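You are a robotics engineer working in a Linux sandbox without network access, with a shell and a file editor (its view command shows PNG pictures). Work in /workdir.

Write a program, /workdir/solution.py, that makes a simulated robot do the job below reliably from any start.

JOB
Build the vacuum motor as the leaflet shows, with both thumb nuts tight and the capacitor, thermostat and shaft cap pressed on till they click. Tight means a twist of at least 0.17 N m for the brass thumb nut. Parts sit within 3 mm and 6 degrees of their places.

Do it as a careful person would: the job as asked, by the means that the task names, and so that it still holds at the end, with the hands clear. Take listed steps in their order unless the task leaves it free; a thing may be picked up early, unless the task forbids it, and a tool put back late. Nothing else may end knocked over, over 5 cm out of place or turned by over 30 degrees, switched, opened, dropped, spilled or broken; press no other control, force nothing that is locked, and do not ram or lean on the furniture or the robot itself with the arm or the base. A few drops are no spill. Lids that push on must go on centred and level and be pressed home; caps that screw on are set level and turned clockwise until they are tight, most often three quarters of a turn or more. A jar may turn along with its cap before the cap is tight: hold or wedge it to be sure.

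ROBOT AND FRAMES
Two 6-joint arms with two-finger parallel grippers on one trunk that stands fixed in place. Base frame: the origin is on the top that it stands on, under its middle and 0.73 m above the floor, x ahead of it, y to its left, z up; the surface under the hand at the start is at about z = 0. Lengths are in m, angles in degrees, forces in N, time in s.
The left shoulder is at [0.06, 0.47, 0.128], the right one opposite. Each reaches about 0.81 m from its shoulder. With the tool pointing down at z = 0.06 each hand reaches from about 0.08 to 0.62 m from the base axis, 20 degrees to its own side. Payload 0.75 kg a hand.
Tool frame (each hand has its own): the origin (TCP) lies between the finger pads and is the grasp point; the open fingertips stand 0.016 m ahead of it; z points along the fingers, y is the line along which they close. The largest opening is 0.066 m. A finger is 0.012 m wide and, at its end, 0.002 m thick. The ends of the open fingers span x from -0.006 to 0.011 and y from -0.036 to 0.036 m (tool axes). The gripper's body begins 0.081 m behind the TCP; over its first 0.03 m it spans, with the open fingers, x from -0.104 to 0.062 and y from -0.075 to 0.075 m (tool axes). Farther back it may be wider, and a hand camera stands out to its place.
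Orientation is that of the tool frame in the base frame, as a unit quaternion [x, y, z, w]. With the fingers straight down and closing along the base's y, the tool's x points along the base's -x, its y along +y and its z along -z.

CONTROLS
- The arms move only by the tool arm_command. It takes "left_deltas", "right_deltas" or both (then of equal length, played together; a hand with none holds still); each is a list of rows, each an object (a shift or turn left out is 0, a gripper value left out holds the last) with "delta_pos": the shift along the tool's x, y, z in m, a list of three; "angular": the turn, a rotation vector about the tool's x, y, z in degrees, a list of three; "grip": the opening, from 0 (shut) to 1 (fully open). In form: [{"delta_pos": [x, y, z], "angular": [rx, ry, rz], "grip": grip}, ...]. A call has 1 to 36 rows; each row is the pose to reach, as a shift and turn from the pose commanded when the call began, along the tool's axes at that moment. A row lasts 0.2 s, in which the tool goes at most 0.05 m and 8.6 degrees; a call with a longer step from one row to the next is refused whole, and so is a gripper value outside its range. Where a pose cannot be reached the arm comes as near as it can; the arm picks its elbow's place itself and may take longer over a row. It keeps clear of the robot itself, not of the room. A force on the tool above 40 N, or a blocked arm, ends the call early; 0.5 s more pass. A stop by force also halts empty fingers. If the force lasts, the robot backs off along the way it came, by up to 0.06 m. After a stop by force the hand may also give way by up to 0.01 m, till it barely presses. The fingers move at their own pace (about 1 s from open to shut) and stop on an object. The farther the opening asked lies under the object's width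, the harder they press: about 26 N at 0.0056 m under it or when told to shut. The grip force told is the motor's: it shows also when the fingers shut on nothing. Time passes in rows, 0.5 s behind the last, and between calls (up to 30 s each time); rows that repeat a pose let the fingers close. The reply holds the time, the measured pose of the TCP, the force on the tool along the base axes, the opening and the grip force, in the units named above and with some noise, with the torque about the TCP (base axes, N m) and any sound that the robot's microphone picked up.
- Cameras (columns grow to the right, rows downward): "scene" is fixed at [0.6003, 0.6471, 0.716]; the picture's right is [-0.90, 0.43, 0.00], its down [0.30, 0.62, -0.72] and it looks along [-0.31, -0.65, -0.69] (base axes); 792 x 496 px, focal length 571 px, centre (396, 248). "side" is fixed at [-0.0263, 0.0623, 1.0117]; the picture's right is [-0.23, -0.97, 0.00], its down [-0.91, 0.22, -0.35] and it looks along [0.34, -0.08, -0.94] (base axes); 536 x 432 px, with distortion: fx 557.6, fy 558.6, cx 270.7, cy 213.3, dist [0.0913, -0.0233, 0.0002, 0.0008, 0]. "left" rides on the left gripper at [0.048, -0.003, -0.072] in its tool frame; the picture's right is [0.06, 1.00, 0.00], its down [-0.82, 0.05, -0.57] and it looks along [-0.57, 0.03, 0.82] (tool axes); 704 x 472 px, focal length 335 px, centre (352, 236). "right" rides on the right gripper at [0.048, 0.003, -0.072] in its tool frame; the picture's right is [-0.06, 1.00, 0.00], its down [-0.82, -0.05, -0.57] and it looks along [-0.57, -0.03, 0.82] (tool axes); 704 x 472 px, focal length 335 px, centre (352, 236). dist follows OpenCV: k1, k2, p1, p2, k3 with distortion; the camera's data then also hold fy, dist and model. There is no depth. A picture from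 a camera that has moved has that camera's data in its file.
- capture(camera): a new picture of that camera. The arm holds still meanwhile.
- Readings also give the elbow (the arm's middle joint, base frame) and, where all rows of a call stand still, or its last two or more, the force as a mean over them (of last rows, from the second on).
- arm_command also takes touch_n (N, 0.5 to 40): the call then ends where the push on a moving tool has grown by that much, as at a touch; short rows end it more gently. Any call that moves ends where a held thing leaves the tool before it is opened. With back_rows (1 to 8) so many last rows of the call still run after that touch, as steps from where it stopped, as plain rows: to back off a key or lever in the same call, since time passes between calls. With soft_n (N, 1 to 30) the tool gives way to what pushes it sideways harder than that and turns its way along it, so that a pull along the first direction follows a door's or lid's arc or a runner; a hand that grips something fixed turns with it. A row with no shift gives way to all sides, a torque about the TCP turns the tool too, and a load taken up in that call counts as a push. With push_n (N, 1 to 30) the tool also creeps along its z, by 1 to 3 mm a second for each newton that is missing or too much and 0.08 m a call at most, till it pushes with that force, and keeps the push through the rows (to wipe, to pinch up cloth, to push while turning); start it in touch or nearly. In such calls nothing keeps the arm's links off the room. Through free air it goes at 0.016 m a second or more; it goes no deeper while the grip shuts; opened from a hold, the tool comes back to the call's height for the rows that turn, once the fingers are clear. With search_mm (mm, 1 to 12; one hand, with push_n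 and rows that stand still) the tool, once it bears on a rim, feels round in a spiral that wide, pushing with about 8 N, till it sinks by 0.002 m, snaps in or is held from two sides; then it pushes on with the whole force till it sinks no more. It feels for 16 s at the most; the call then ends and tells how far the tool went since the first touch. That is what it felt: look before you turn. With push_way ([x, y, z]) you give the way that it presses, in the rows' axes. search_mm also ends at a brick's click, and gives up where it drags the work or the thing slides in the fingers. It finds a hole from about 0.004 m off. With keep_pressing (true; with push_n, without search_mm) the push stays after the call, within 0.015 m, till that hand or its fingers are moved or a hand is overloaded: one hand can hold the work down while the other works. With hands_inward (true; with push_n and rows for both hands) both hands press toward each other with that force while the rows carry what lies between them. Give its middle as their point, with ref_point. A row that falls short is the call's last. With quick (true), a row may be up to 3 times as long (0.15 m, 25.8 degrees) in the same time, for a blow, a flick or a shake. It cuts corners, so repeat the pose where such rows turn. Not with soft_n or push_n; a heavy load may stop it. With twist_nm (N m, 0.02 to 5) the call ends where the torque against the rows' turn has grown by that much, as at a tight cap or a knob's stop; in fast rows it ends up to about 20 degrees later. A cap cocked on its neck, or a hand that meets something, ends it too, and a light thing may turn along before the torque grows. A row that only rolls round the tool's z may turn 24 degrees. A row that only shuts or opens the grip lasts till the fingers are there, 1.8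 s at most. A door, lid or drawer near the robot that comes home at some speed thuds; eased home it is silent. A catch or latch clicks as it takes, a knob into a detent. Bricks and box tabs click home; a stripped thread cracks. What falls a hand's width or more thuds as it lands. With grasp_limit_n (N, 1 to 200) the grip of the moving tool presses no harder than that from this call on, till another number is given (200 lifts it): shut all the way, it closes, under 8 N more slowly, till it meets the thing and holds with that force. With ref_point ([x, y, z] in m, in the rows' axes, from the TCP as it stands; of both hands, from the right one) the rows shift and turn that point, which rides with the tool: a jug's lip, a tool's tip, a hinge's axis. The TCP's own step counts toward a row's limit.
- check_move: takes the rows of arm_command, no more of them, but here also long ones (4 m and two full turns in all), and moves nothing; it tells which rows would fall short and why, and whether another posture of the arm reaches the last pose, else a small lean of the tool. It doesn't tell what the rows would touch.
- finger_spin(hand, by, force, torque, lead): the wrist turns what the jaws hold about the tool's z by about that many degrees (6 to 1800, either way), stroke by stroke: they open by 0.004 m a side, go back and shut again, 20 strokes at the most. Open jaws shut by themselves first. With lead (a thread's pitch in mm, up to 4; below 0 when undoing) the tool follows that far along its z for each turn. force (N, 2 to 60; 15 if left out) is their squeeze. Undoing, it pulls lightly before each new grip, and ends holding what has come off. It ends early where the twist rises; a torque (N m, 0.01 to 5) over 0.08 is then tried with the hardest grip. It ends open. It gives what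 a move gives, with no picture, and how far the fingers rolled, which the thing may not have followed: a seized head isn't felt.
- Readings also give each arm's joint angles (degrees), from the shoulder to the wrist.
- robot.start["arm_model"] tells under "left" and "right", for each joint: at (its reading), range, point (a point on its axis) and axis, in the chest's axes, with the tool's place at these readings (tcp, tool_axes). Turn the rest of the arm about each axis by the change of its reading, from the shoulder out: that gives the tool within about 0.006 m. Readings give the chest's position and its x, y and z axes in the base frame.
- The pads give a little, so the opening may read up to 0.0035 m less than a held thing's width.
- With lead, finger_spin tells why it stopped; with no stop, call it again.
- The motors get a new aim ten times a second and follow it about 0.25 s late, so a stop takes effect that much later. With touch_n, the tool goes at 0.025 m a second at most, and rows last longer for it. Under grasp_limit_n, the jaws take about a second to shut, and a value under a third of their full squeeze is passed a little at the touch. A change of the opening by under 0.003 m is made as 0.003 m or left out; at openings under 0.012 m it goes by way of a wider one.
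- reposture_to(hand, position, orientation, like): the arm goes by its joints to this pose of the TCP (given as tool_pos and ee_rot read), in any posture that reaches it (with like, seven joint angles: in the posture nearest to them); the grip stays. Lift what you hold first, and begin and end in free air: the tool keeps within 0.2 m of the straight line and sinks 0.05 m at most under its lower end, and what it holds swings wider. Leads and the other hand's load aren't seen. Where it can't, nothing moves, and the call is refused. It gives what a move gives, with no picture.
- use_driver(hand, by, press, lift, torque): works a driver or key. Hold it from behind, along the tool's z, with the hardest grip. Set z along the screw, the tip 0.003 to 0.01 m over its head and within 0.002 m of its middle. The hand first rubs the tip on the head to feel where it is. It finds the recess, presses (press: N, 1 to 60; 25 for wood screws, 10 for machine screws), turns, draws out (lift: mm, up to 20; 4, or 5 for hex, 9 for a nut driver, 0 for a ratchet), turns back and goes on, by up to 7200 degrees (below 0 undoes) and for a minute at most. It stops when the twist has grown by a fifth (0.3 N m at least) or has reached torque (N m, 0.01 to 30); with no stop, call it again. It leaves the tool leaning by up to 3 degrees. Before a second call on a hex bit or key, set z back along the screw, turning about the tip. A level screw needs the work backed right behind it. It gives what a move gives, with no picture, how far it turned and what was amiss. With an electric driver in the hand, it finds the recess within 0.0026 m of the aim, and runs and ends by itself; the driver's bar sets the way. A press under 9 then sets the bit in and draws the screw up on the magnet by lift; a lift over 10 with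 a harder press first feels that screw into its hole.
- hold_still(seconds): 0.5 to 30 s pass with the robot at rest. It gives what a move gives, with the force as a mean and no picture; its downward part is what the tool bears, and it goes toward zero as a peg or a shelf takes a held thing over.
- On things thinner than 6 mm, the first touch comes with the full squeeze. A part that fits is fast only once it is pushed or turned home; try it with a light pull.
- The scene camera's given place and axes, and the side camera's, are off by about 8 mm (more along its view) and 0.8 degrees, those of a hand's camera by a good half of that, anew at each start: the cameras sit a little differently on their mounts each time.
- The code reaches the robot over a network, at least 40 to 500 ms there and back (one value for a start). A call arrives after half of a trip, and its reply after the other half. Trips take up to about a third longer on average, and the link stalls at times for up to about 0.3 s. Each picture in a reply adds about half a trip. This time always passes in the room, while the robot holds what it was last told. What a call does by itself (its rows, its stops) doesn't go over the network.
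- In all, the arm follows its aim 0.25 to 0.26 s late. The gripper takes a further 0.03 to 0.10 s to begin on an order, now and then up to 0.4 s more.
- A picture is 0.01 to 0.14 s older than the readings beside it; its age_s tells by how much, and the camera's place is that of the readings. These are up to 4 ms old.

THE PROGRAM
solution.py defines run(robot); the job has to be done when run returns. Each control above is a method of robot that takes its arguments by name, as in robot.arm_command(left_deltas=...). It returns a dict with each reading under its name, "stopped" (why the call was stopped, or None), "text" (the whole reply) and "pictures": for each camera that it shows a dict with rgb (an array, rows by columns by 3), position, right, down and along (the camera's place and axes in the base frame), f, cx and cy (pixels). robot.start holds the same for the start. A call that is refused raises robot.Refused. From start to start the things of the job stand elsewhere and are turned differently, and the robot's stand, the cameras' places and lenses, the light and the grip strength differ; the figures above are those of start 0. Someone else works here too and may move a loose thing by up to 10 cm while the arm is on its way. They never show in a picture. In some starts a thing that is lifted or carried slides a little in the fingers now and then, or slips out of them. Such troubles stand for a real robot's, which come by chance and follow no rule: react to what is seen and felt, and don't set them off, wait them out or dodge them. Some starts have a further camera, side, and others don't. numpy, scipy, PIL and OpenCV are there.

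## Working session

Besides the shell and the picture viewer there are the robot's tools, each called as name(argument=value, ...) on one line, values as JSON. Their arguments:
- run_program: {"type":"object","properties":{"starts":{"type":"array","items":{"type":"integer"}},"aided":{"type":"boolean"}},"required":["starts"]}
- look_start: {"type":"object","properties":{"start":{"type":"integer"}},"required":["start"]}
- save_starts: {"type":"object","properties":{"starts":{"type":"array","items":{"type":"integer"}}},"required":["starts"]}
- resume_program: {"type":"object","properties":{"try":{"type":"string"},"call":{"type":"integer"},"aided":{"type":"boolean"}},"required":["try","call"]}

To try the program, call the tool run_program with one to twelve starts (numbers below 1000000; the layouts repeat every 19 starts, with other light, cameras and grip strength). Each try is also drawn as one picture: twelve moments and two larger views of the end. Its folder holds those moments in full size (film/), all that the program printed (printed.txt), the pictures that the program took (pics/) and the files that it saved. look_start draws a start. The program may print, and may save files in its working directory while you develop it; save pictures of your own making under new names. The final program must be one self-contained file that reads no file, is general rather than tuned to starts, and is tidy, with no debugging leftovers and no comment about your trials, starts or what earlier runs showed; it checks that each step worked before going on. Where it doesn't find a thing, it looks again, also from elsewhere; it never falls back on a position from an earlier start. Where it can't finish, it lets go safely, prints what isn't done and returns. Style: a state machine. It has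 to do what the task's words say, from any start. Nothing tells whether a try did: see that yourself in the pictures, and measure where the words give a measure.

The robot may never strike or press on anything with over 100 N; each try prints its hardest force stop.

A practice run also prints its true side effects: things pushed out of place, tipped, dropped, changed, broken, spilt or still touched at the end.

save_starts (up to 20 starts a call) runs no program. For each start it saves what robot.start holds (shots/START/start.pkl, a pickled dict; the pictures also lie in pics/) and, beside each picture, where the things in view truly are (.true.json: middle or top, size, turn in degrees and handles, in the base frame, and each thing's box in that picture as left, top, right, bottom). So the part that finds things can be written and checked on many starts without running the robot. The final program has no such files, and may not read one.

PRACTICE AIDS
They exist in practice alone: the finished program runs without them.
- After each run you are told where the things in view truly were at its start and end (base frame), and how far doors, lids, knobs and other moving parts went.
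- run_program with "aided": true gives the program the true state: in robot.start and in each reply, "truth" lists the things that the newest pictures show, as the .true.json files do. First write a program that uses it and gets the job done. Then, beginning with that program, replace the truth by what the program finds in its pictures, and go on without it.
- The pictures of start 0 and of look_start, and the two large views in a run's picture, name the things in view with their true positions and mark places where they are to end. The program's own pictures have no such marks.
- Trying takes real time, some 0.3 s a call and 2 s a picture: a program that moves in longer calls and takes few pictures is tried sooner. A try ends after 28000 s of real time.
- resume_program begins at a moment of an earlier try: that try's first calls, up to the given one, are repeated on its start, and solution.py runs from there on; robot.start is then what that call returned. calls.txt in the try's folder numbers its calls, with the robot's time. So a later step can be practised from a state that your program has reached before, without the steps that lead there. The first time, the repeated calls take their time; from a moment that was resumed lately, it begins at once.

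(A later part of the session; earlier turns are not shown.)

run_program(starts=[0])

```text
start 0: the program ran to its end; ended at 14 s after 18 calls; force stops 0; side effects: none; picture: runs/002_start0/film.png
truly, at the start (base frame, m): motor housing middle [0.32, -0.01, 0.092], turned -90.0 degrees; ball bearing middle [0.201, 0.069, 0.006], turned 59.0 degrees; ball bearing middle [0.335, -0.269, 0.018], turned -4.0 degrees; long steel spacer middle [0.164, 0.183, 0.016], turned -170.0 degrees; short nylon spacer middle [0.385, -0.265, 0.022], turned 82.0 degrees; long steel spacer middle [0.225, 0.331, 0.028], turned 29.0 degrees; short nylon spacer middle [0.205, -0.022, 0.008], turned 90.0 degrees; field coil middle [0.38, 0.355, 0.03], turned -152.0 degrees; armature middle [0.347, 0.14, 0.03], turned 137.0 degrees; brush plate middle [0.46, 0.205, 0.029], turned -90.0 degrees; carbon brush middle [0.367, -0.181, 0.021], turned -65.0 degrees; carbon brush middle [0.482, 0.014, 0.021], turned 124.0 degrees; end bracket middle [0.435, -0.16, 0.019], turned -90.0 degrees; cooling fan middle [0.368, -0.362, 0.024], turned 114.0 degrees; brass thumb nut middle [0.44, -0.28, 0.023], turned -44.0 degrees; brass thumb nut middle [0.495, -0.297, 0.023], turned 94.0 degrees
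truly, at the end (base frame, m): motor housing middle [0.32, -0.01, 0.092], turned -90.0 degrees; ball bearing middle [0.201, 0.069, 0.006], turned 59.0 degrees; ball bearing middle [0.335, -0.269, 0.018], turned -4.0 degrees; long steel spacer middle [0.164, 0.183, 0.016], turned -170.0 degrees; short nylon spacer middle [0.385, -0.265, 0.022], turned 82.0 degrees; long steel spacer middle [0.225, 0.331, 0.028], turned 29.0 degrees; short nylon spacer middle [0.205, -0.022, 0.008], turned 90.0 degrees; field coil middle [0.38, 0.355, 0.03], turned -152.0 degrees; armature middle [0.347, 0.14, 0.03], turned 137.0 degrees; brush plate middle [0.46, 0.205, 0.029], turned -90.0 degrees; carbon brush middle [0.367, -0.181, 0.021], turned -65.0 degrees; carbon brush middle [0.482, 0.014, 0.021], turned 124.0 degrees; end bracket middle [0.435, -0.16, 0.019], turned -90.0 degrees; cooling fan middle [0.368, -0.362, 0.024], turned 114.0 degrees; brass thumb nut middle [0.44, -0.28, 0.023], turned -44.0 degrees; brass thumb nut middle [0.495, -0.297, 0.023], turned 94.0 degrees
25 []
t: 10.7
left_tool_pos: [0.4268, 0.2567, 0.1248]
left_ee_rot: [-0.006, 0.953, -0.007, 0.302]
left_contact_force: [0.9, -1.2, 4.8]
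left_moment: [0.09, 0.16, 0.17]
left_width: 0.0659
left_finger_force: 0.0
left_joint angles: [40.0, 0.7, 0.0, 117.0, -35.0, 39.2, 63.7]
left_elbow: [0.1079, 0.4292, 0.4269]
right_tool_pos: [0.344, -0.3637, 0.2418]
right_ee_rot: [-0.001, 1.0, -0.004, -0.005]
right_contact_force: [-2.1, -0.6, -2.1]
right_moment: [0.06, -0.13, 0.0]
right_width: 0.0659
right_finger_force: 0.1
right_joint angles: [20.7, -10.1, 0.0, 98.6, -0.1, 92.2, 20.5]
right_elbow: [0.0661, -0.4681, 0.4341]
left joints allow a turn about the tool's z of: [240.0, -110.0]
chest position: [0.0002, -0.0003, 0.128]
chest axes: [[1.0, 0.0, 0.0], [0.0, 1.0, 0.0], [0.0, 0.0, 1.0]]
0.6420633792877197 taken
left [0.43, -0.06, 0.12] 0.5165743827819824 []
t: 12.3
left_tool_pos: [0.4229, 0.1388, 0.1212]
left_ee_rot: [0.002, 0.954, -0.003, 0.3]
left_contact_force: [-5.3, 7.4, -0.7]
left_moment: [-0.14, -0.16, -0.18]
left_width: 0.0659
left_finger_force: 0.1
left_joint angles: [53.0, 15.3, 0.0, 97.5, -36.1, 50.2, 72.1]
left_elbow: [0.1419, 0.3609, 0.4019]
right_tool_pos: [0.344, -0.3637, 0.2418]
right_ee_rot: [-0.001, 1.0, -0.004, -0.005]
right_contact_force: [-1.5, -1.0, -1.3]
right_moment: [0.09, -0.16, 0.03]
right_width: 0.0659
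right_finger_force: 0.1
right_joint angles: [20.7, -10.1, 0.0, 98.6, -0.1, 92.3, 20.5]
right_elbow: [0.0661, -0.4681, 0.4341]
left joints allow a turn about the tool's z of: [240.0, -100.0]
chest position: [0.0002, -0.0003, 0.128]
chest axes: [[1.0, 0.0, 0.0], [0.0, 1.0, 0.0], [0.0, 0.0, 1.0]]
0.5821812152862549 taken
left [0.43, -0.16, 0.12] 0.527900218963623 []
t: 13.9
left_tool_pos: [0.4287, 0.04, 0.1244]
left_ee_rot: [0.0, 0.954, -0.002, 0.301]
left_contact_force: [-6.8, 12.5, -2.1]
left_moment: [-0.18, -0.19, -0.15]
left_width: 0.0659
left_finger_force: 0.1
left_joint angles: [59.4, 31.2, 0.0, 71.5, -33.8, 62.1, 71.5]
left_elbow: [0.1648, 0.292, 0.3539]
right_tool_pos: [0.344, -0.3637, 0.2418]
right_ee_rot: [-0.001, 1.0, -0.004, -0.005]
right_contact_force: [-0.9, -1.0, -1.0]
right_moment: [0.05, -0.12, 0.0]
right_width: 0.0659
right_finger_force: 0.0
right_joint angles: [20.7, -10.1, 0.0, 98.6, -0.1, 92.3, 20.5]
right_elbow: [0.0661, -0.4681, 0.4341]
left joints allow a turn about the tool's z of: [240.0, -100.0]
chest position: [0.0002, -0.0003, 0.128]
chest axes: [[1.0, 0.0, 0.0], [0.0, 1.0, 0.0], [0.0, 0.0, 1.0]]
0.5799562931060791 taken
```

```bash
cd /workdir; ls runs/002_start0 runs/002_start0/pics runs/002_start0/film; head -c 1500 runs/002_start0/calls.txt; grep -v -E "^(right_|chest|left_(width|finger|elbow|moment))" runs/002_start0/printed.txt | head -70
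```

```text
runs/002_start0:
calls.txt
film
film.png
pics
printed.txt
solution.py

runs/002_start0/film:
00_0s.png
01_0s.png
02_6s.png
03_6s.png
04_6s.png
05_6s.png
06_11s.png
07_11s.png
08_11s.png
09_11s.png
10_14s.png
11_14s.png

runs/002_start0/pics:
000_left.json
000_left.png
000_right.json
000_right.png
000_scene.json
000_scene.png
000_side.json
000_side.png
002_left.json
002_left.png
004_left.json
004_left.png
006_left.json
006_left.png
009_left.json
009_left.png
011_left.json
011_left.png
013_left.json
013_left.png
015_left.json
015_left.png
018_left.json
018_left.png
020_left.json
020_left.png
1 1.8 s arm_command
2 1.9 s capture
3 3.1 s arm_command
4 3.3 s capture
5 4.3 s arm_command
6 4.5 s capture
7 5.8 s arm_command
8 6.0 s capture
9 7.3 s arm_command
10 7.5 s capture
11 9.1 s arm_command
12 9.3 s capture
13 10.7 s arm_command
14 10.9 s capture
15 12.3 s arm_command
16 12.4 s capture
17 13.9 s arm_command
18 14.1 s capture
['Refused', 'start']
left [0.47, 0.06, 0.27] 0.744553804397583 []
t: 1.8
left_tool_pos: [0.4687, 0.0592, 0.2579]
left_ee_rot: [0.003, 0.957, 0.007, 0.291]
left_contact_force: [14.5, -20.2, 8.7]
left_joint angles: [54.2, 35.2, 0.0, 38.2, -27.3, 86.3, 50.8]
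left joints allow a turn about the tool's z of: [220.0, -120.0]
0.572385311126709 taken
left [0.47, -0.06, 0.27] 0.38324785232543945 []
t: 3.1
left_tool_pos: [0.4665, 0.0376, 0.2717]
left_ee_rot: [-0.001, 0.954, -0.002, 0.3]
left_contact_force: [-5.7, 8.5, -3.6]
left_joint angles: [55.9, 45.6, 0.0, 16.5, -28.3, 95.5, 47.6]
left hand out of reach, approached as far as the arm can: row 1 (row 1: the arm is stretched; short by 0.016 m and 0.0 degrees)
left joints allow a turn about the tool's z of: [220.0, -130.0]
0.5502817630767822 taken
left [0.47, -0.16, 0.27] 0.3961198329925537 []
t: 4.3
left_tool_pos: [0.4666, 0.0378, 0.2715]
left_ee_rot: [-0.001, 0.954, -0.003, 0.301]
left_contact_force: [-4.8, 8.6, -3.4]
left_joint angles: [55.9, 45.7, 0.0, 16.3, -28.3, 95.7, 47.6]
left hand out of reach, approached as far as the arm can: row 1 (row 1: the arm is stretched; short by 0.034 m and 0.0 degrees)
left joints allow a turn about the tool's z of: [220.0, -130.0]
0.45609259605407715 taken
left [0.45, -0.16, 0.2] 0.662592887878418 []
t: 5.8
left_tool_pos: [0.4489, 0.0359, 0.1868]
left_ee_rot: [0.0, 0.956, 0.008, 0.293]
left_contact_force: [11.5, -18.6, 2.1]
left_joint angles: [57.6, 34.2, 0.0, 54.0, -29.9, 75.0, 61.1]
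left joints allow a turn about the tool's z of: [230.0, -110.0]
0.6185920238494873 taken
left [0.45, -0.06, 0.2] 0.46680307388305664 []
t: 7.3
left_tool_pos: [0.4503, 0.1368, 0.1939]
left_ee_rot: [-0.004, 0.955, 0.005, 0.296]
left_contact_force: [9.4, -10.8, 1.7]
left_joint angles: [50.4, 15.7, 0.0, 82.4, -30.1, 62.3, 60.4]
left joints allow a turn about the tool's z of: [230.0, -110.0]
0.5412051677703857 taken
left [0.45, 0.06, 0.2] 1.7507522106170654 []
t: 9.1
left_tool_pos: [0.4488, 0.2549, 0.1965]
left_ee_rot: [-0.003, 0.955, 0.001, 0.296]
left_contact_force: [9.0, -8.6, 1.5]
left_joint angles: [38.0, -0.3, 0.0, 103.3, -26.4, 51.9, 50.0]
left joints allow a turn about the tool's z of: [220.0, -120.0]
0.5774755477905273 taken
left [0.43, 0.06, 0.12] 0.585723876953125 []
t: 10.7
left_tool_pos: [0.4268, 0.2567, 0.1248]
left_ee_rot: [-0.006, 0.953, -0.007, 0.302]
left_contact_force: [0.9, -1.2, 4.8]
left_joint angles: [40.0, 0.7, 0.0, 117.0, -35.0, 39.2, 63.7]
left joints allow a turn about the tool's z of: [240.0, -110.0]
0.6420633792877197 taken
left [0.43, -0.06, 0.12] 0.5165743827819824 []
t: 12.3
left_tool_pos: [0.4229, 0.1388, 0.1212]
left_ee_rot: [0.002, 0.954, -0.003, 0.3]
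left_contact_force: [-5.3, 7.4, -0.7]
left_joint angles: [53.0, 15.3, 0.0, 97.5, -36.1, 50.2, 72.1]
left joints allow a turn about the tool's z of: [240.0, -100.0]
0.5821812152862549 taken
left [0.43, -0.16, 0.12] 0.527900218963623 []
t: 13.9
left_tool_pos: [0.4287, 0.04, 0.1244]
```

```bash
cd /workdir; python3 -c "
from PIL import Image
W=Image.new('RGB',(1408,944))
for j,n in enumerate(['002','006','009','020']):
    W.paste(Image.open(f'runs/002_start0/pics/{n}_left.png').rotate(180),((j%2)*704,(j//2)*472))
W.save('v/a.png')"
```

```text
(no output)
```

View /workdir/v/a.png

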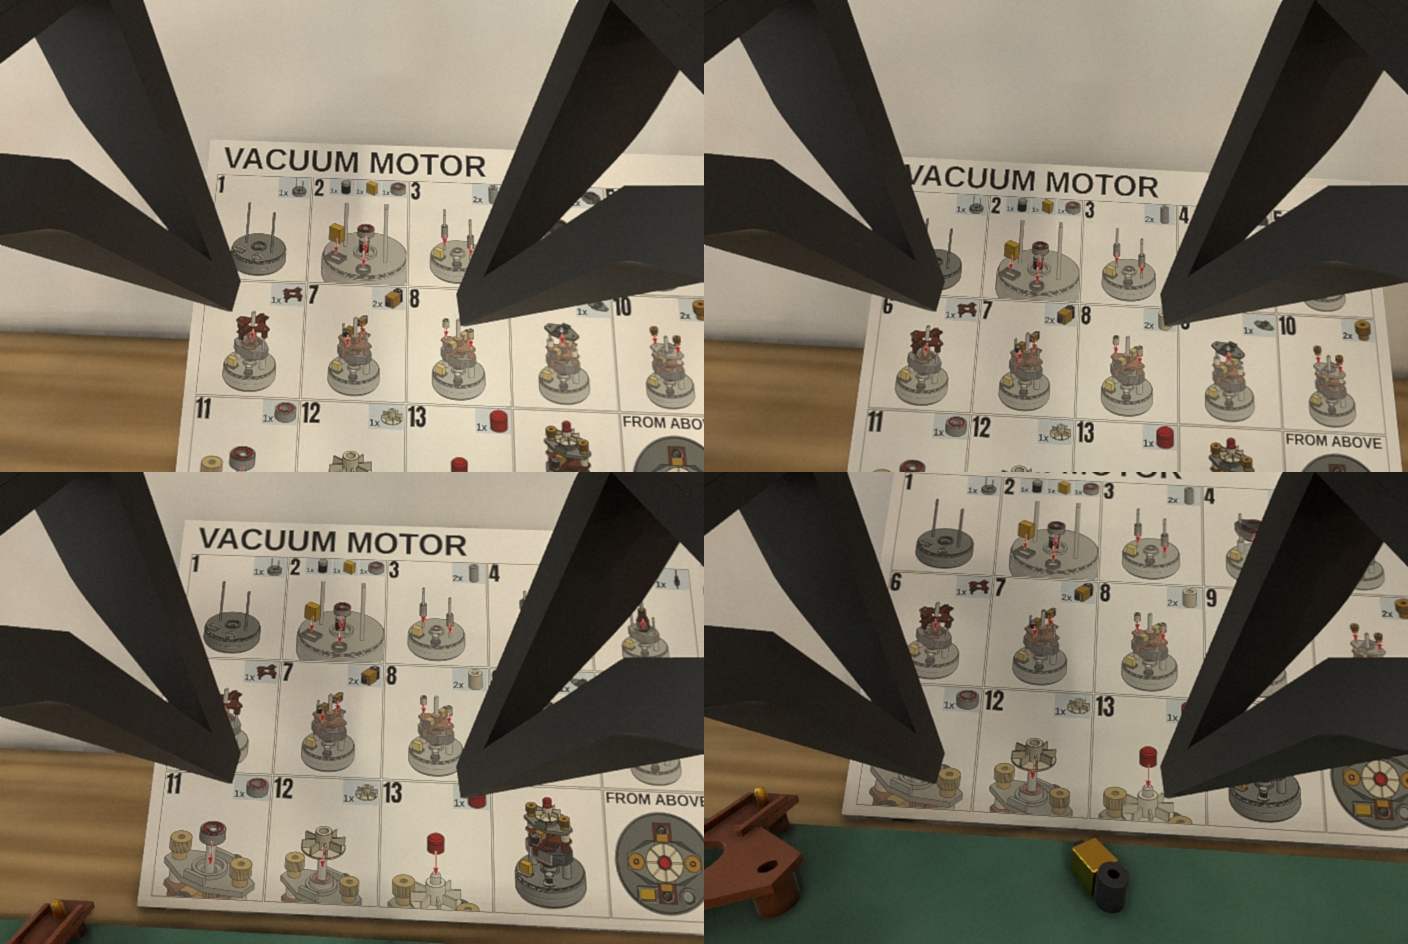

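```bash
cd /workdir; pip list 2>/dev/null; which gcc g++ cc clang; python3 -c "
import pickle,numpy as np
from scipy.spatial.transform import Rotation as Rot
np.set_printoptions(precision=4,suppress=True,linewidth=200)
for i in range(19):
    d=pickle.load(open(f'shots/{i}/start.pkl','rb'))
    o=[i,d['chest position']]
    for h in('left','right'):
        p=d['pictures'][h];R=Rot.from_quat(d[h+'_ee_rot']).as_matrix()
        m=d['arm_model'][h];P=np.array(m['point'])
        o+=[p['f'],R.T@(p['position']-d[h+'_tool_pos']),R.T@p['along'],'dist' in p]
    o+=[d['left_tool_pos'],np.array([np.linalg.norm(P[3]-P[1]),np.linalg.norm(P[5]-P[3]),np.linalg.norm(P[5]-m['tcp'])]),d['pictures']['scene']['f']]
    print(*o)
"; cat runs/002_start0/pics/002_left.json
```

```text
0 [0.0002, -0.0003, 0.128] 334.9 [ 0.0465 -0.0031 -0.0715] [-0.5737  0.0336  0.8184] False 334.9 [ 0.0475  0.0028 -0.0712] [-0.5736 -0.0351  0.8183] False [0.348, 0.0563, 0.2386] [0.3059 0.3    0.1997] 570.7
1 [-0.0001, 0.0002, 0.128] 334.9 [ 0.0472 -0.0033 -0.0713] [-0.5738  0.0352  0.8183] False 334.9 [ 0.0476  0.0031 -0.071 ] [-0.5729 -0.035   0.8189] False [0.2878, 0.0154, 0.2387] [0.3058 0.3    0.1997] 681.4
2 [-0.0002, -0.0, 0.1282] 334.9 [ 0.048  -0.0036 -0.0713] [-0.5731  0.0329  0.8188] False 334.9 [ 0.0477  0.0033 -0.0712] [-0.574 -0.037  0.818] False [0.3245, 0.139, 0.2757] [0.3059 0.3    0.1997] 661.8
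3 [0.0002, 0.0, 0.1279] 334.9 [ 0.048  -0.0025 -0.0715] [-0.5738  0.0353  0.8183] False 334.9 [ 0.0473  0.0033 -0.0712] [-0.5739 -0.0351  0.8183] False [0.3117, 0.1653, 0.2398] [0.3059 0.3    0.1997] 681.4
4 [0.0, 0.0001, 0.1279] 334.9 [ 0.0482 -0.0031 -0.0711] [-0.5744  0.0334  0.818 ] False 334.9 [ 0.0477  0.0031 -0.0711] [-0.5758 -0.0353  0.8168] False [0.2881, 0.0148, 0.2387] [0.3059 0.3    0.1997] 563.9
5 [0.0002, 0.0, 0.1279] 334.9 [ 0.0475 -0.0039 -0.0713] [-0.5729  0.0354  0.8188] False 334.9 [ 0.0476  0.003  -0.0713] [-0.574  -0.034   0.8181] False [0.3272, 0.1324, 0.2394] [0.3059 0.3    0.1997] 681.4
6 [0.0001, 0.0001, 0.128] 334.9 [ 0.0484 -0.0029 -0.0714] [-0.5721  0.0357  0.8194] False 334.9 [ 0.0476  0.0031 -0.0711] [-0.5732 -0.0337  0.8187] False [0.3839, 0.2967, 0.2405] [0.3059 0.3    0.1997] 568.9
7 [-0.0, 0.0001, 0.128] 334.9 [ 0.0436 -0.0015 -0.0649] [-0.5735  0.0335  0.8185] False 334.9 [ 0.0472  0.0029 -0.071 ] [-0.5723 -0.0369  0.8192] False [0.3507, 0.0427, 0.2415] [0.3059 0.3001 0.1998] 577.7
8 [-0.0, 0.0002, 0.1281] 334.9 [ 0.0486 -0.0029 -0.0711] [-0.5745  0.0357  0.8178] False 334.9 [ 0.0473  0.0029 -0.071 ] [-0.573  -0.0335  0.8189] False [0.3476, 0.0614, 0.239] [0.3059 0.3    0.1997] 681.4
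9 [0.0001, 0.0001, 0.1279] 334.9 [ 0.0468 -0.0033 -0.0711] [-0.5732  0.0353  0.8187] False 334.9 [ 0.0478  0.0027 -0.0711] [-0.5731 -0.0336  0.8189] False [0.317, 0.1544, 0.24] [0.3059 0.3    0.1997] 548.6
10 [0.0001, -0.0, 0.128] 334.9 [ 0.047  -0.0035 -0.071 ] [-0.5731  0.0352  0.8188] False 334.9 [ 0.0478  0.0029 -0.0712] [-0.5724 -0.0352  0.8192] False [0.3381, 0.0987, 0.2401] [0.3059 0.3    0.1998] 604.6
11 [0.0, -0.0002, 0.1282] 334.9 [ 0.0469 -0.0036 -0.0714] [-0.5717  0.0327  0.8198] False 334.9 [ 0.0476  0.0026 -0.0711] [-0.5724 -0.0353  0.8192] False [0.3476, 0.0591, 0.238] [0.3059 0.3    0.1997] 584.6
12 [-0.0, -0.0001, 0.1279] 334.9 [ 0.0482 -0.0024 -0.0709] [-0.5729  0.0362  0.8187] False 334.9 [ 0.0474  0.003  -0.0711] [-0.5725 -0.0334  0.8192] False [0.2882, 0.0059, 0.2376] [0.3059 0.3    0.1997] 536.5
13 [0.0001, 0.0002, 0.1278] 334.9 [ 0.0471 -0.0036 -0.0712] [-0.5726  0.0363  0.8191] False 334.9 [ 0.0476  0.0028 -0.0711] [-0.5736 -0.0332  0.8184] False [0.2743, 0.0901, 0.282] [0.3059 0.3    0.1997] 681.4
14 [0.0, -0.0, 0.128] 334.9 [ 0.0484 -0.0025 -0.0713] [-0.5752  0.035   0.8174] False 334.9 [ 0.0472  0.0028 -0.0709] [-0.5754 -0.0339  0.8171] False [0.3492, 0.0499, 0.2402] [0.3059 0.3001 0.1997] 515.7
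15 [0.0002, 0.0001, 0.128] 334.9 [ 0.0464 -0.0033 -0.0712] [-0.5729  0.0361  0.8188] False 334.9 [ 0.0474  0.0033 -0.0713] [-0.5738 -0.0346  0.8183] False [0.3394, 0.0943, 0.2402] [0.3059 0.2999 0.1997] 681.4
16 [-0.0001, 0.0, 0.128] 334.9 [ 0.0467 -0.0024 -0.0715] [-0.5726  0.0339  0.8191] False 334.9 [ 0.0477  0.003  -0.0711] [-0.5738 -0.0363  0.8182] False [0.3423, 0.0829, 0.2401] [0.3059 0.3    0.1997] 591.4
17 [0.0002, -0.0, 0.1281] 334.9 [ 0.0481 -0.0022 -0.0713] [-0.5746  0.033   0.8177] False 334.9 [ 0.0474  0.0029 -0.0711] [-0.5736 -0.0371  0.8182] False [0.3478, 0.0571, 0.2385] [0.3059 0.3    0.1997] 681.4
18 [0.0002, -0.0, 0.1281] 334.9 [ 0.0436 -0.0033 -0.0661] [-0.5716  0.0369  0.8197] False 334.9 [ 0.0476  0.0031 -0.0713] [-0.5719 -0.0332  0.8196] False [0.3342, 0.1136, 0.2705] [0.3059 0.3001 0.1997] 626.6
{"position": [0.3904, 0.0562, 0.2908], "right": [-0.051, 0.9985, -0.021], "down": [0.3551, 0.0378, 0.9341], "along": [0.9334, 0.0401, -0.3566], "f": 334.9, "cx": 352.0, "cy": 236.0, "age_s": 0.045}which: no gcc in (/usr/local/sbin:/usr/local/bin:/usr/sbin:/usr/bin:/sbin:/bin)
which: no g++ in (/usr/local/sbin:/usr/local/bin:/usr/sbin:/usr/bin:/sbin:/bin)
which: no cc in (/usr/local/sbin:/usr/local/bin:/usr/sbin:/usr/bin:/sbin:/bin)
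which: no clang in (/usr/local/sbin:/usr/local/bin:/usr/sbin:/usr/bin:/sbin:/bin)
```

```bash
cd /workdir; cat > dev.py <<'EOF'
import json, numpy as np, cv2
from PIL import Image
from scipy.spatial.transform import Rotation as Rot
np.set_printoptions(precision=4,suppress=True,linewidth=200)
def load(path):
    d=json.load(open(path+'.json'))
    d={k:(np.array(v) if isinstance(v,list) else v) for k,v in d.items()}
    d['rgb']=np.array(Image.open(path+'.png').convert('RGB'))
    return d
def ray(p,u,v):
    d=p['along']+p['right']*(u-p['cx'])/p['f']+p['down']*(v-p['cy'])/p['f']
    return p['position'],d/np.linalg.norm(d)
def tri(rays):
    A=0;b=0
    for o,d in rays:
        M=np.eye(3)-np.outer(d,d);A=A+M;b=b+M@o
    return np.linalg.solve(A,b)
def sheet(ims,cols,out,scale=1):
    ims=[np.array(Image.open(i).convert('RGB')) if isinstance(i,str) else i for i in ims]
    if scale!=1: ims=[cv2.resize(i,None,fx=scale,fy=scale,interpolation=cv2.INTER_AREA if scale<1 else cv2.INTER_CUBIC) for i in ims]
    h=max(i.shape[0] for i in ims);w=max(i.shape[1] for i in ims)
    W=np.zeros((h*((len(ims)+cols-1)//cols),w*cols,3),np.uint8)
    for k,i in enumerate(ims): W[k//cols*h:k//cols*h+i.shape[0],k%cols*w:k%cols*w+i.shape[1]]=i
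    Image.fromarray(W).save(out)
EOF
python3 -c "
from dev import *
P={n:load(f'runs/002_start0/pics/{n}_left') for n in['002','009','020','006']}
r=lambda n,u,v:ray(P[n],703-u,471-v)
print(tri([r('002',210,141),r('009',186,49)]))
print(tri([r('009',138,434),r('020',139,343)]))
o,d=r('009',138,434);print(o+d*(-o[2]/d[2]))
"
```

```text
[0.6723 0.1861 0.2623]
[0.5349 0.1876 0.0005]
[0.5349 0.1888 0.    ]
```

```bash
cd /workdir; cat > kin.py <<'EOF'
import numpy as np, time, pickle, os
from scipy.spatial.transform import Rotation as Rot
def rx(a): return Rot.from_euler('x',a,degrees=True).as_matrix()
def ry(a): return Rot.from_euler('y',a,degrees=True).as_matrix()
def rz(a): return Rot.from_euler('z',a,degrees=True).as_matrix()
DOWN=np.diag([-1.,1,-1])
def Rtool(pitch=0,yaw=0,roll=0): return rz(yaw)@ry(-pitch)@DOWN@rz(roll)
L1,L2,L3,BEND=0.30585,0.3,0.1997,11.227
SH={'left':np.array([.06,.47,.128]),'right':np.array([.06,-.47,.128])}
def fk(h,q):
    R=rz(q[0]);p=SH[h]+R@ry(q[1]+BEND)@[0,0,L1]
    R=R@ry(q[1]+q[2]);p=p+R@[0,0,L2]
    R=R@rz(q[3])@ry(q[4])@rz(q[5])
    return p+R@[0,0,L3],R
def ik(h,p,R):
    w=p-R[:,2]*L3-SH[h];d=np.linalg.norm(w)
    if d>L1+L2-1e-4: return None
    az=np.degrees(np.arctan2(w[1],w[0]));el=np.degrees(np.arctan2(np.hypot(w[0],w[1]),w[2]))
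    a=np.degrees(np.arccos((L1**2+d*d-L2**2)/(2*L1*d)));b=np.degrees(np.arccos((L2**2+d*d-L1**2)/(2*L2*d)))
    M=(rz(az)@ry(el+b)).T@R
    e=Rot.from_matrix(M).as_euler('ZYZ',degrees=True)
    return np.array([az,el-a-BEND,a+b+BEND,*e])
class Bot:
    def __init__(s,robot):
        s.r=robot;s.last=robot.start;s.log=[]
        s.cmd={h:s.pose(h) for h in SH}
    def pose(s,h): return np.array(s.last[h+'_tool_pos']),Rot.from_quat(s.last[h+'_ee_rot']).as_matrix()
    def rec(s,r,tag):
        s.last=r
        s.log.append(dict(tag=tag,cmd=dict(s.cmd),r={k:(v if k!='pictures' else {c:{a:b for a,b in p.items() if a!='rgb'} for c,p in v.items()}) for k,v in r.items()}))
        extra=[l for l in r['text'].split('\n') if not l.startswith(('t:','left_','right_','chest','left joints allow','right joints allow','taken'))]
        if extra or r.get('stopped'): print(len(s.log),tag,r.get('stopped'),extra)
        return r
    def repo(s,h,p,R):
        r=s.r.reposture_to(hand=h,position=list(map(float,p)),orientation=list(Rot.from_matrix(R).as_quat()))
        s.cmd[h]=(np.array(p,float),R);return s.rec(r,'repo '+h)
    def move(s,h,p,R=None,grip=None,hold=0,v=0.04,**kw):
        p0,R0=s.cmd[h];R=R0 if R is None else R
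        if ik(h,np.array(p),R) is None: print('unreachable',p);return None
        d=R0.T@(np.array(p)-p0); a=Rot.from_matrix(R0.T@R).as_rotvec(degrees=True)
        n=int(max(1,np.ceil(np.linalg.norm(d)/v),np.ceil(np.linalg.norm(a)/8)))
        rows=[dict(delta_pos=list(d*(i+1)/n),angular=list(a*(i+1)/n)) for i in range(n)]
        rows+=[dict(rows[-1]) for _ in range(hold)]
        if grip is not None:
            for r in rows:r['grip']=grip
        r=s.r.arm_command(**{h+'_deltas':rows},**kw)
        s.cmd[h]=(np.array(p,float),R)
        return s.rec(r,'move '+h)
    def cap(s,c):
        r=s.r.capture(camera=c)
        s.log.append(dict(tag='cap '+c,cmd=dict(s.cmd),r={k:(v if k!='pictures' else {c:{a:b for a,b in p.items() if a!='rgb'} for c,p in v.items()}) for k,v in r.items()}))
        return r
    def save(s): pickle.dump(s.log,open('log.pkl','wb'))
EOF
cat > exp.py <<'EOF'
def run(robot):
    b=Bot(robot);print(os.getcwd(),os.cpu_count())
    n=np.array([-0.885,0,0.466]);up=np.array([.466,0,.885]);o=np.array([.535,0,0])
    for h,ys in(('left',[0.14,0.07,0.0]),('right',[-0.16,-0.09])):
        sg=1 if h=='left' else -1
        b.repo(h,[0.42,ys[0],0.22],Rtool(50))
        for k,s in enumerate([0.27,0.18,0.10]):
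            for y in (ys if k%2==0 else ys[::-1]):
                p=o+up*s+n*0.04+[0,y,0]
                if b.move(h,p,Rtool(50,-sg*0),hold=2): b.cap(h)
        b.move(h,[0.42,ys[0],0.22],Rtool(50))
        b.move(h,[0.33,0.33*sg,0.22],Rtool(0))
    # friction: small steps
    h='left';p=np.array([0.33,0.2,0.18])
    b.move(h,p,hold=2)
    for ax in range(3):
        for st in [1]*8+[-1]*16+[1]*8:
            p=p+np.eye(3)[ax]*0.002*st
            b.move(h,p)
    b.rec(robot.hold_still(seconds=5),'hold');b.rec(robot.hold_still(seconds=5),'hold')
    rng=np.random.default_rng(0)
    for i in range(40):
        b.move(h,p+rng.uniform(-1,1,3)*[.06,.06,.03]+[0,.06,0],Rtool(rng.uniform(-5,30),rng.uniform(-80,10),rng.uniform(-30,30)),hold=3)
    b.save()
EOF
cat kin.py exp.py > solution.py
```

```text
(no output)
```

run_program(starts=[0])

```text
start 0: the program ran to its end; ended at 229 s after 167 calls; force stops 0; side effects: none; picture: runs/003_start0/film.png
truly, at the start (base frame, m): motor housing middle [0.32, -0.01, 0.092], turned -90.0 degrees; ball bearing middle [0.201, 0.069, 0.006], turned 59.0 degrees; ball bearing middle [0.335, -0.269, 0.018], turned -4.0 degrees; long steel spacer middle [0.164, 0.183, 0.016], turned -170.0 degrees; short nylon spacer middle [0.385, -0.265, 0.022], turned 82.0 degrees; long steel spacer middle [0.225, 0.331, 0.028], turned 29.0 degrees; short nylon spacer middle [0.205, -0.022, 0.008], turned 90.0 degrees; field coil middle [0.38, 0.355, 0.03], turned -152.0 degrees; armature middle [0.347, 0.14, 0.03], turned 137.0 degrees; brush plate middle [0.46, 0.205, 0.029], turned -90.0 degrees; carbon brush middle [0.367, -0.181, 0.021], turned -65.0 degrees; carbon brush middle [0.482, 0.014, 0.021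], turned 124.0 degrees; end bracket middle [0.435, -0.16, 0.019], turned -90.0 degrees; cooling fan middle [0.368, -0.362, 0.024], turned 114.0 degrees; brass thumb nut middle [0.44, -0.28, 0.023], turned -44.0 degrees; brass thumb nut middle [0.495, -0.297, 0.023], turned 94.0 degrees
truly, at the end (base frame, m): motor housing middle [0.32, -0.01, 0.092], turned -90.0 degrees; ball bearing middle [0.201, 0.069, 0.006], turned 59.0 degrees; ball bearing middle [0.335, -0.269, 0.018], turned -4.0 degrees; long steel spacer middle [0.164, 0.183, 0.016], turned -170.0 degrees; short nylon spacer middle [0.385, -0.265, 0.022], turned 82.0 degrees; long steel spacer middle [0.225, 0.331, 0.028], turned 29.0 degrees; short nylon spacer middle [0.205, -0.022, 0.008], turned 90.0 degrees; field coil middle [0.38, 0.355, 0.03], turned -152.0 degrees; armature middle [0.347, 0.14, 0.03], turned 137.0 degrees; brush plate middle [0.46, 0.205, 0.029], turned -90.0 degrees; carbon brush middle [0.367, -0.181, 0.021], turned -65.0 degrees; carbon brush middle [0.482, 0.014, 0.021], turned 124.0 degrees; end bracket middle [0.435, -0.16, 0.019], turned -90.0 degrees; cooling fan middle [0.368, -0.362, 0.024], turned 114.0 degrees; brass thumb nut middle [0.44, -0.28, 0.023], turned -44.0 degrees; brass thumb nut middle [0.495, -0.297, 0.023], turned 94.0 degrees
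/workdir/runs/003_start0 2
unreachable [0.62542 0.07    0.25759]
unreachable [0.62542 0.      0.25759]
unreachable [0.58348 0.      0.17794]
unreachable [ 0.62542 -0.09     0.25759]
```

```bash
cd /workdir; ls runs/003_start0/pics/*.png | tr '\n' ' '; python3 -c "
from dev import *
import glob
fs=sorted(glob.glob('runs/003_start0/pics/*.png'))[4:]
ims=[np.array(Image.open(f).convert('RGB'))[::-1,::-1] for f in fs]
sheet(ims[:6],2,'v/a.png');sheet(ims[6:],2,'v/b.png')"
```

```text
runs/003_start0/pics/000_left.png runs/003_start0/pics/000_right.png runs/003_start0/pics/000_scene.png runs/003_start0/pics/000_side.png runs/003_start0/pics/003_left.png runs/003_start0/pics/006_left.png runs/003_start0/pics/008_left.png runs/003_start0/pics/010_left.png runs/003_start0/pics/013_left.png runs/003_start0/pics/015_left.png runs/003_start0/pics/021_right.png runs/003_start0/pics/024_right.png runs/003_start0/pics/026_right.png runs/003_start0/pics/028_right.png runs/003_start0/pics/031_right.png 
```

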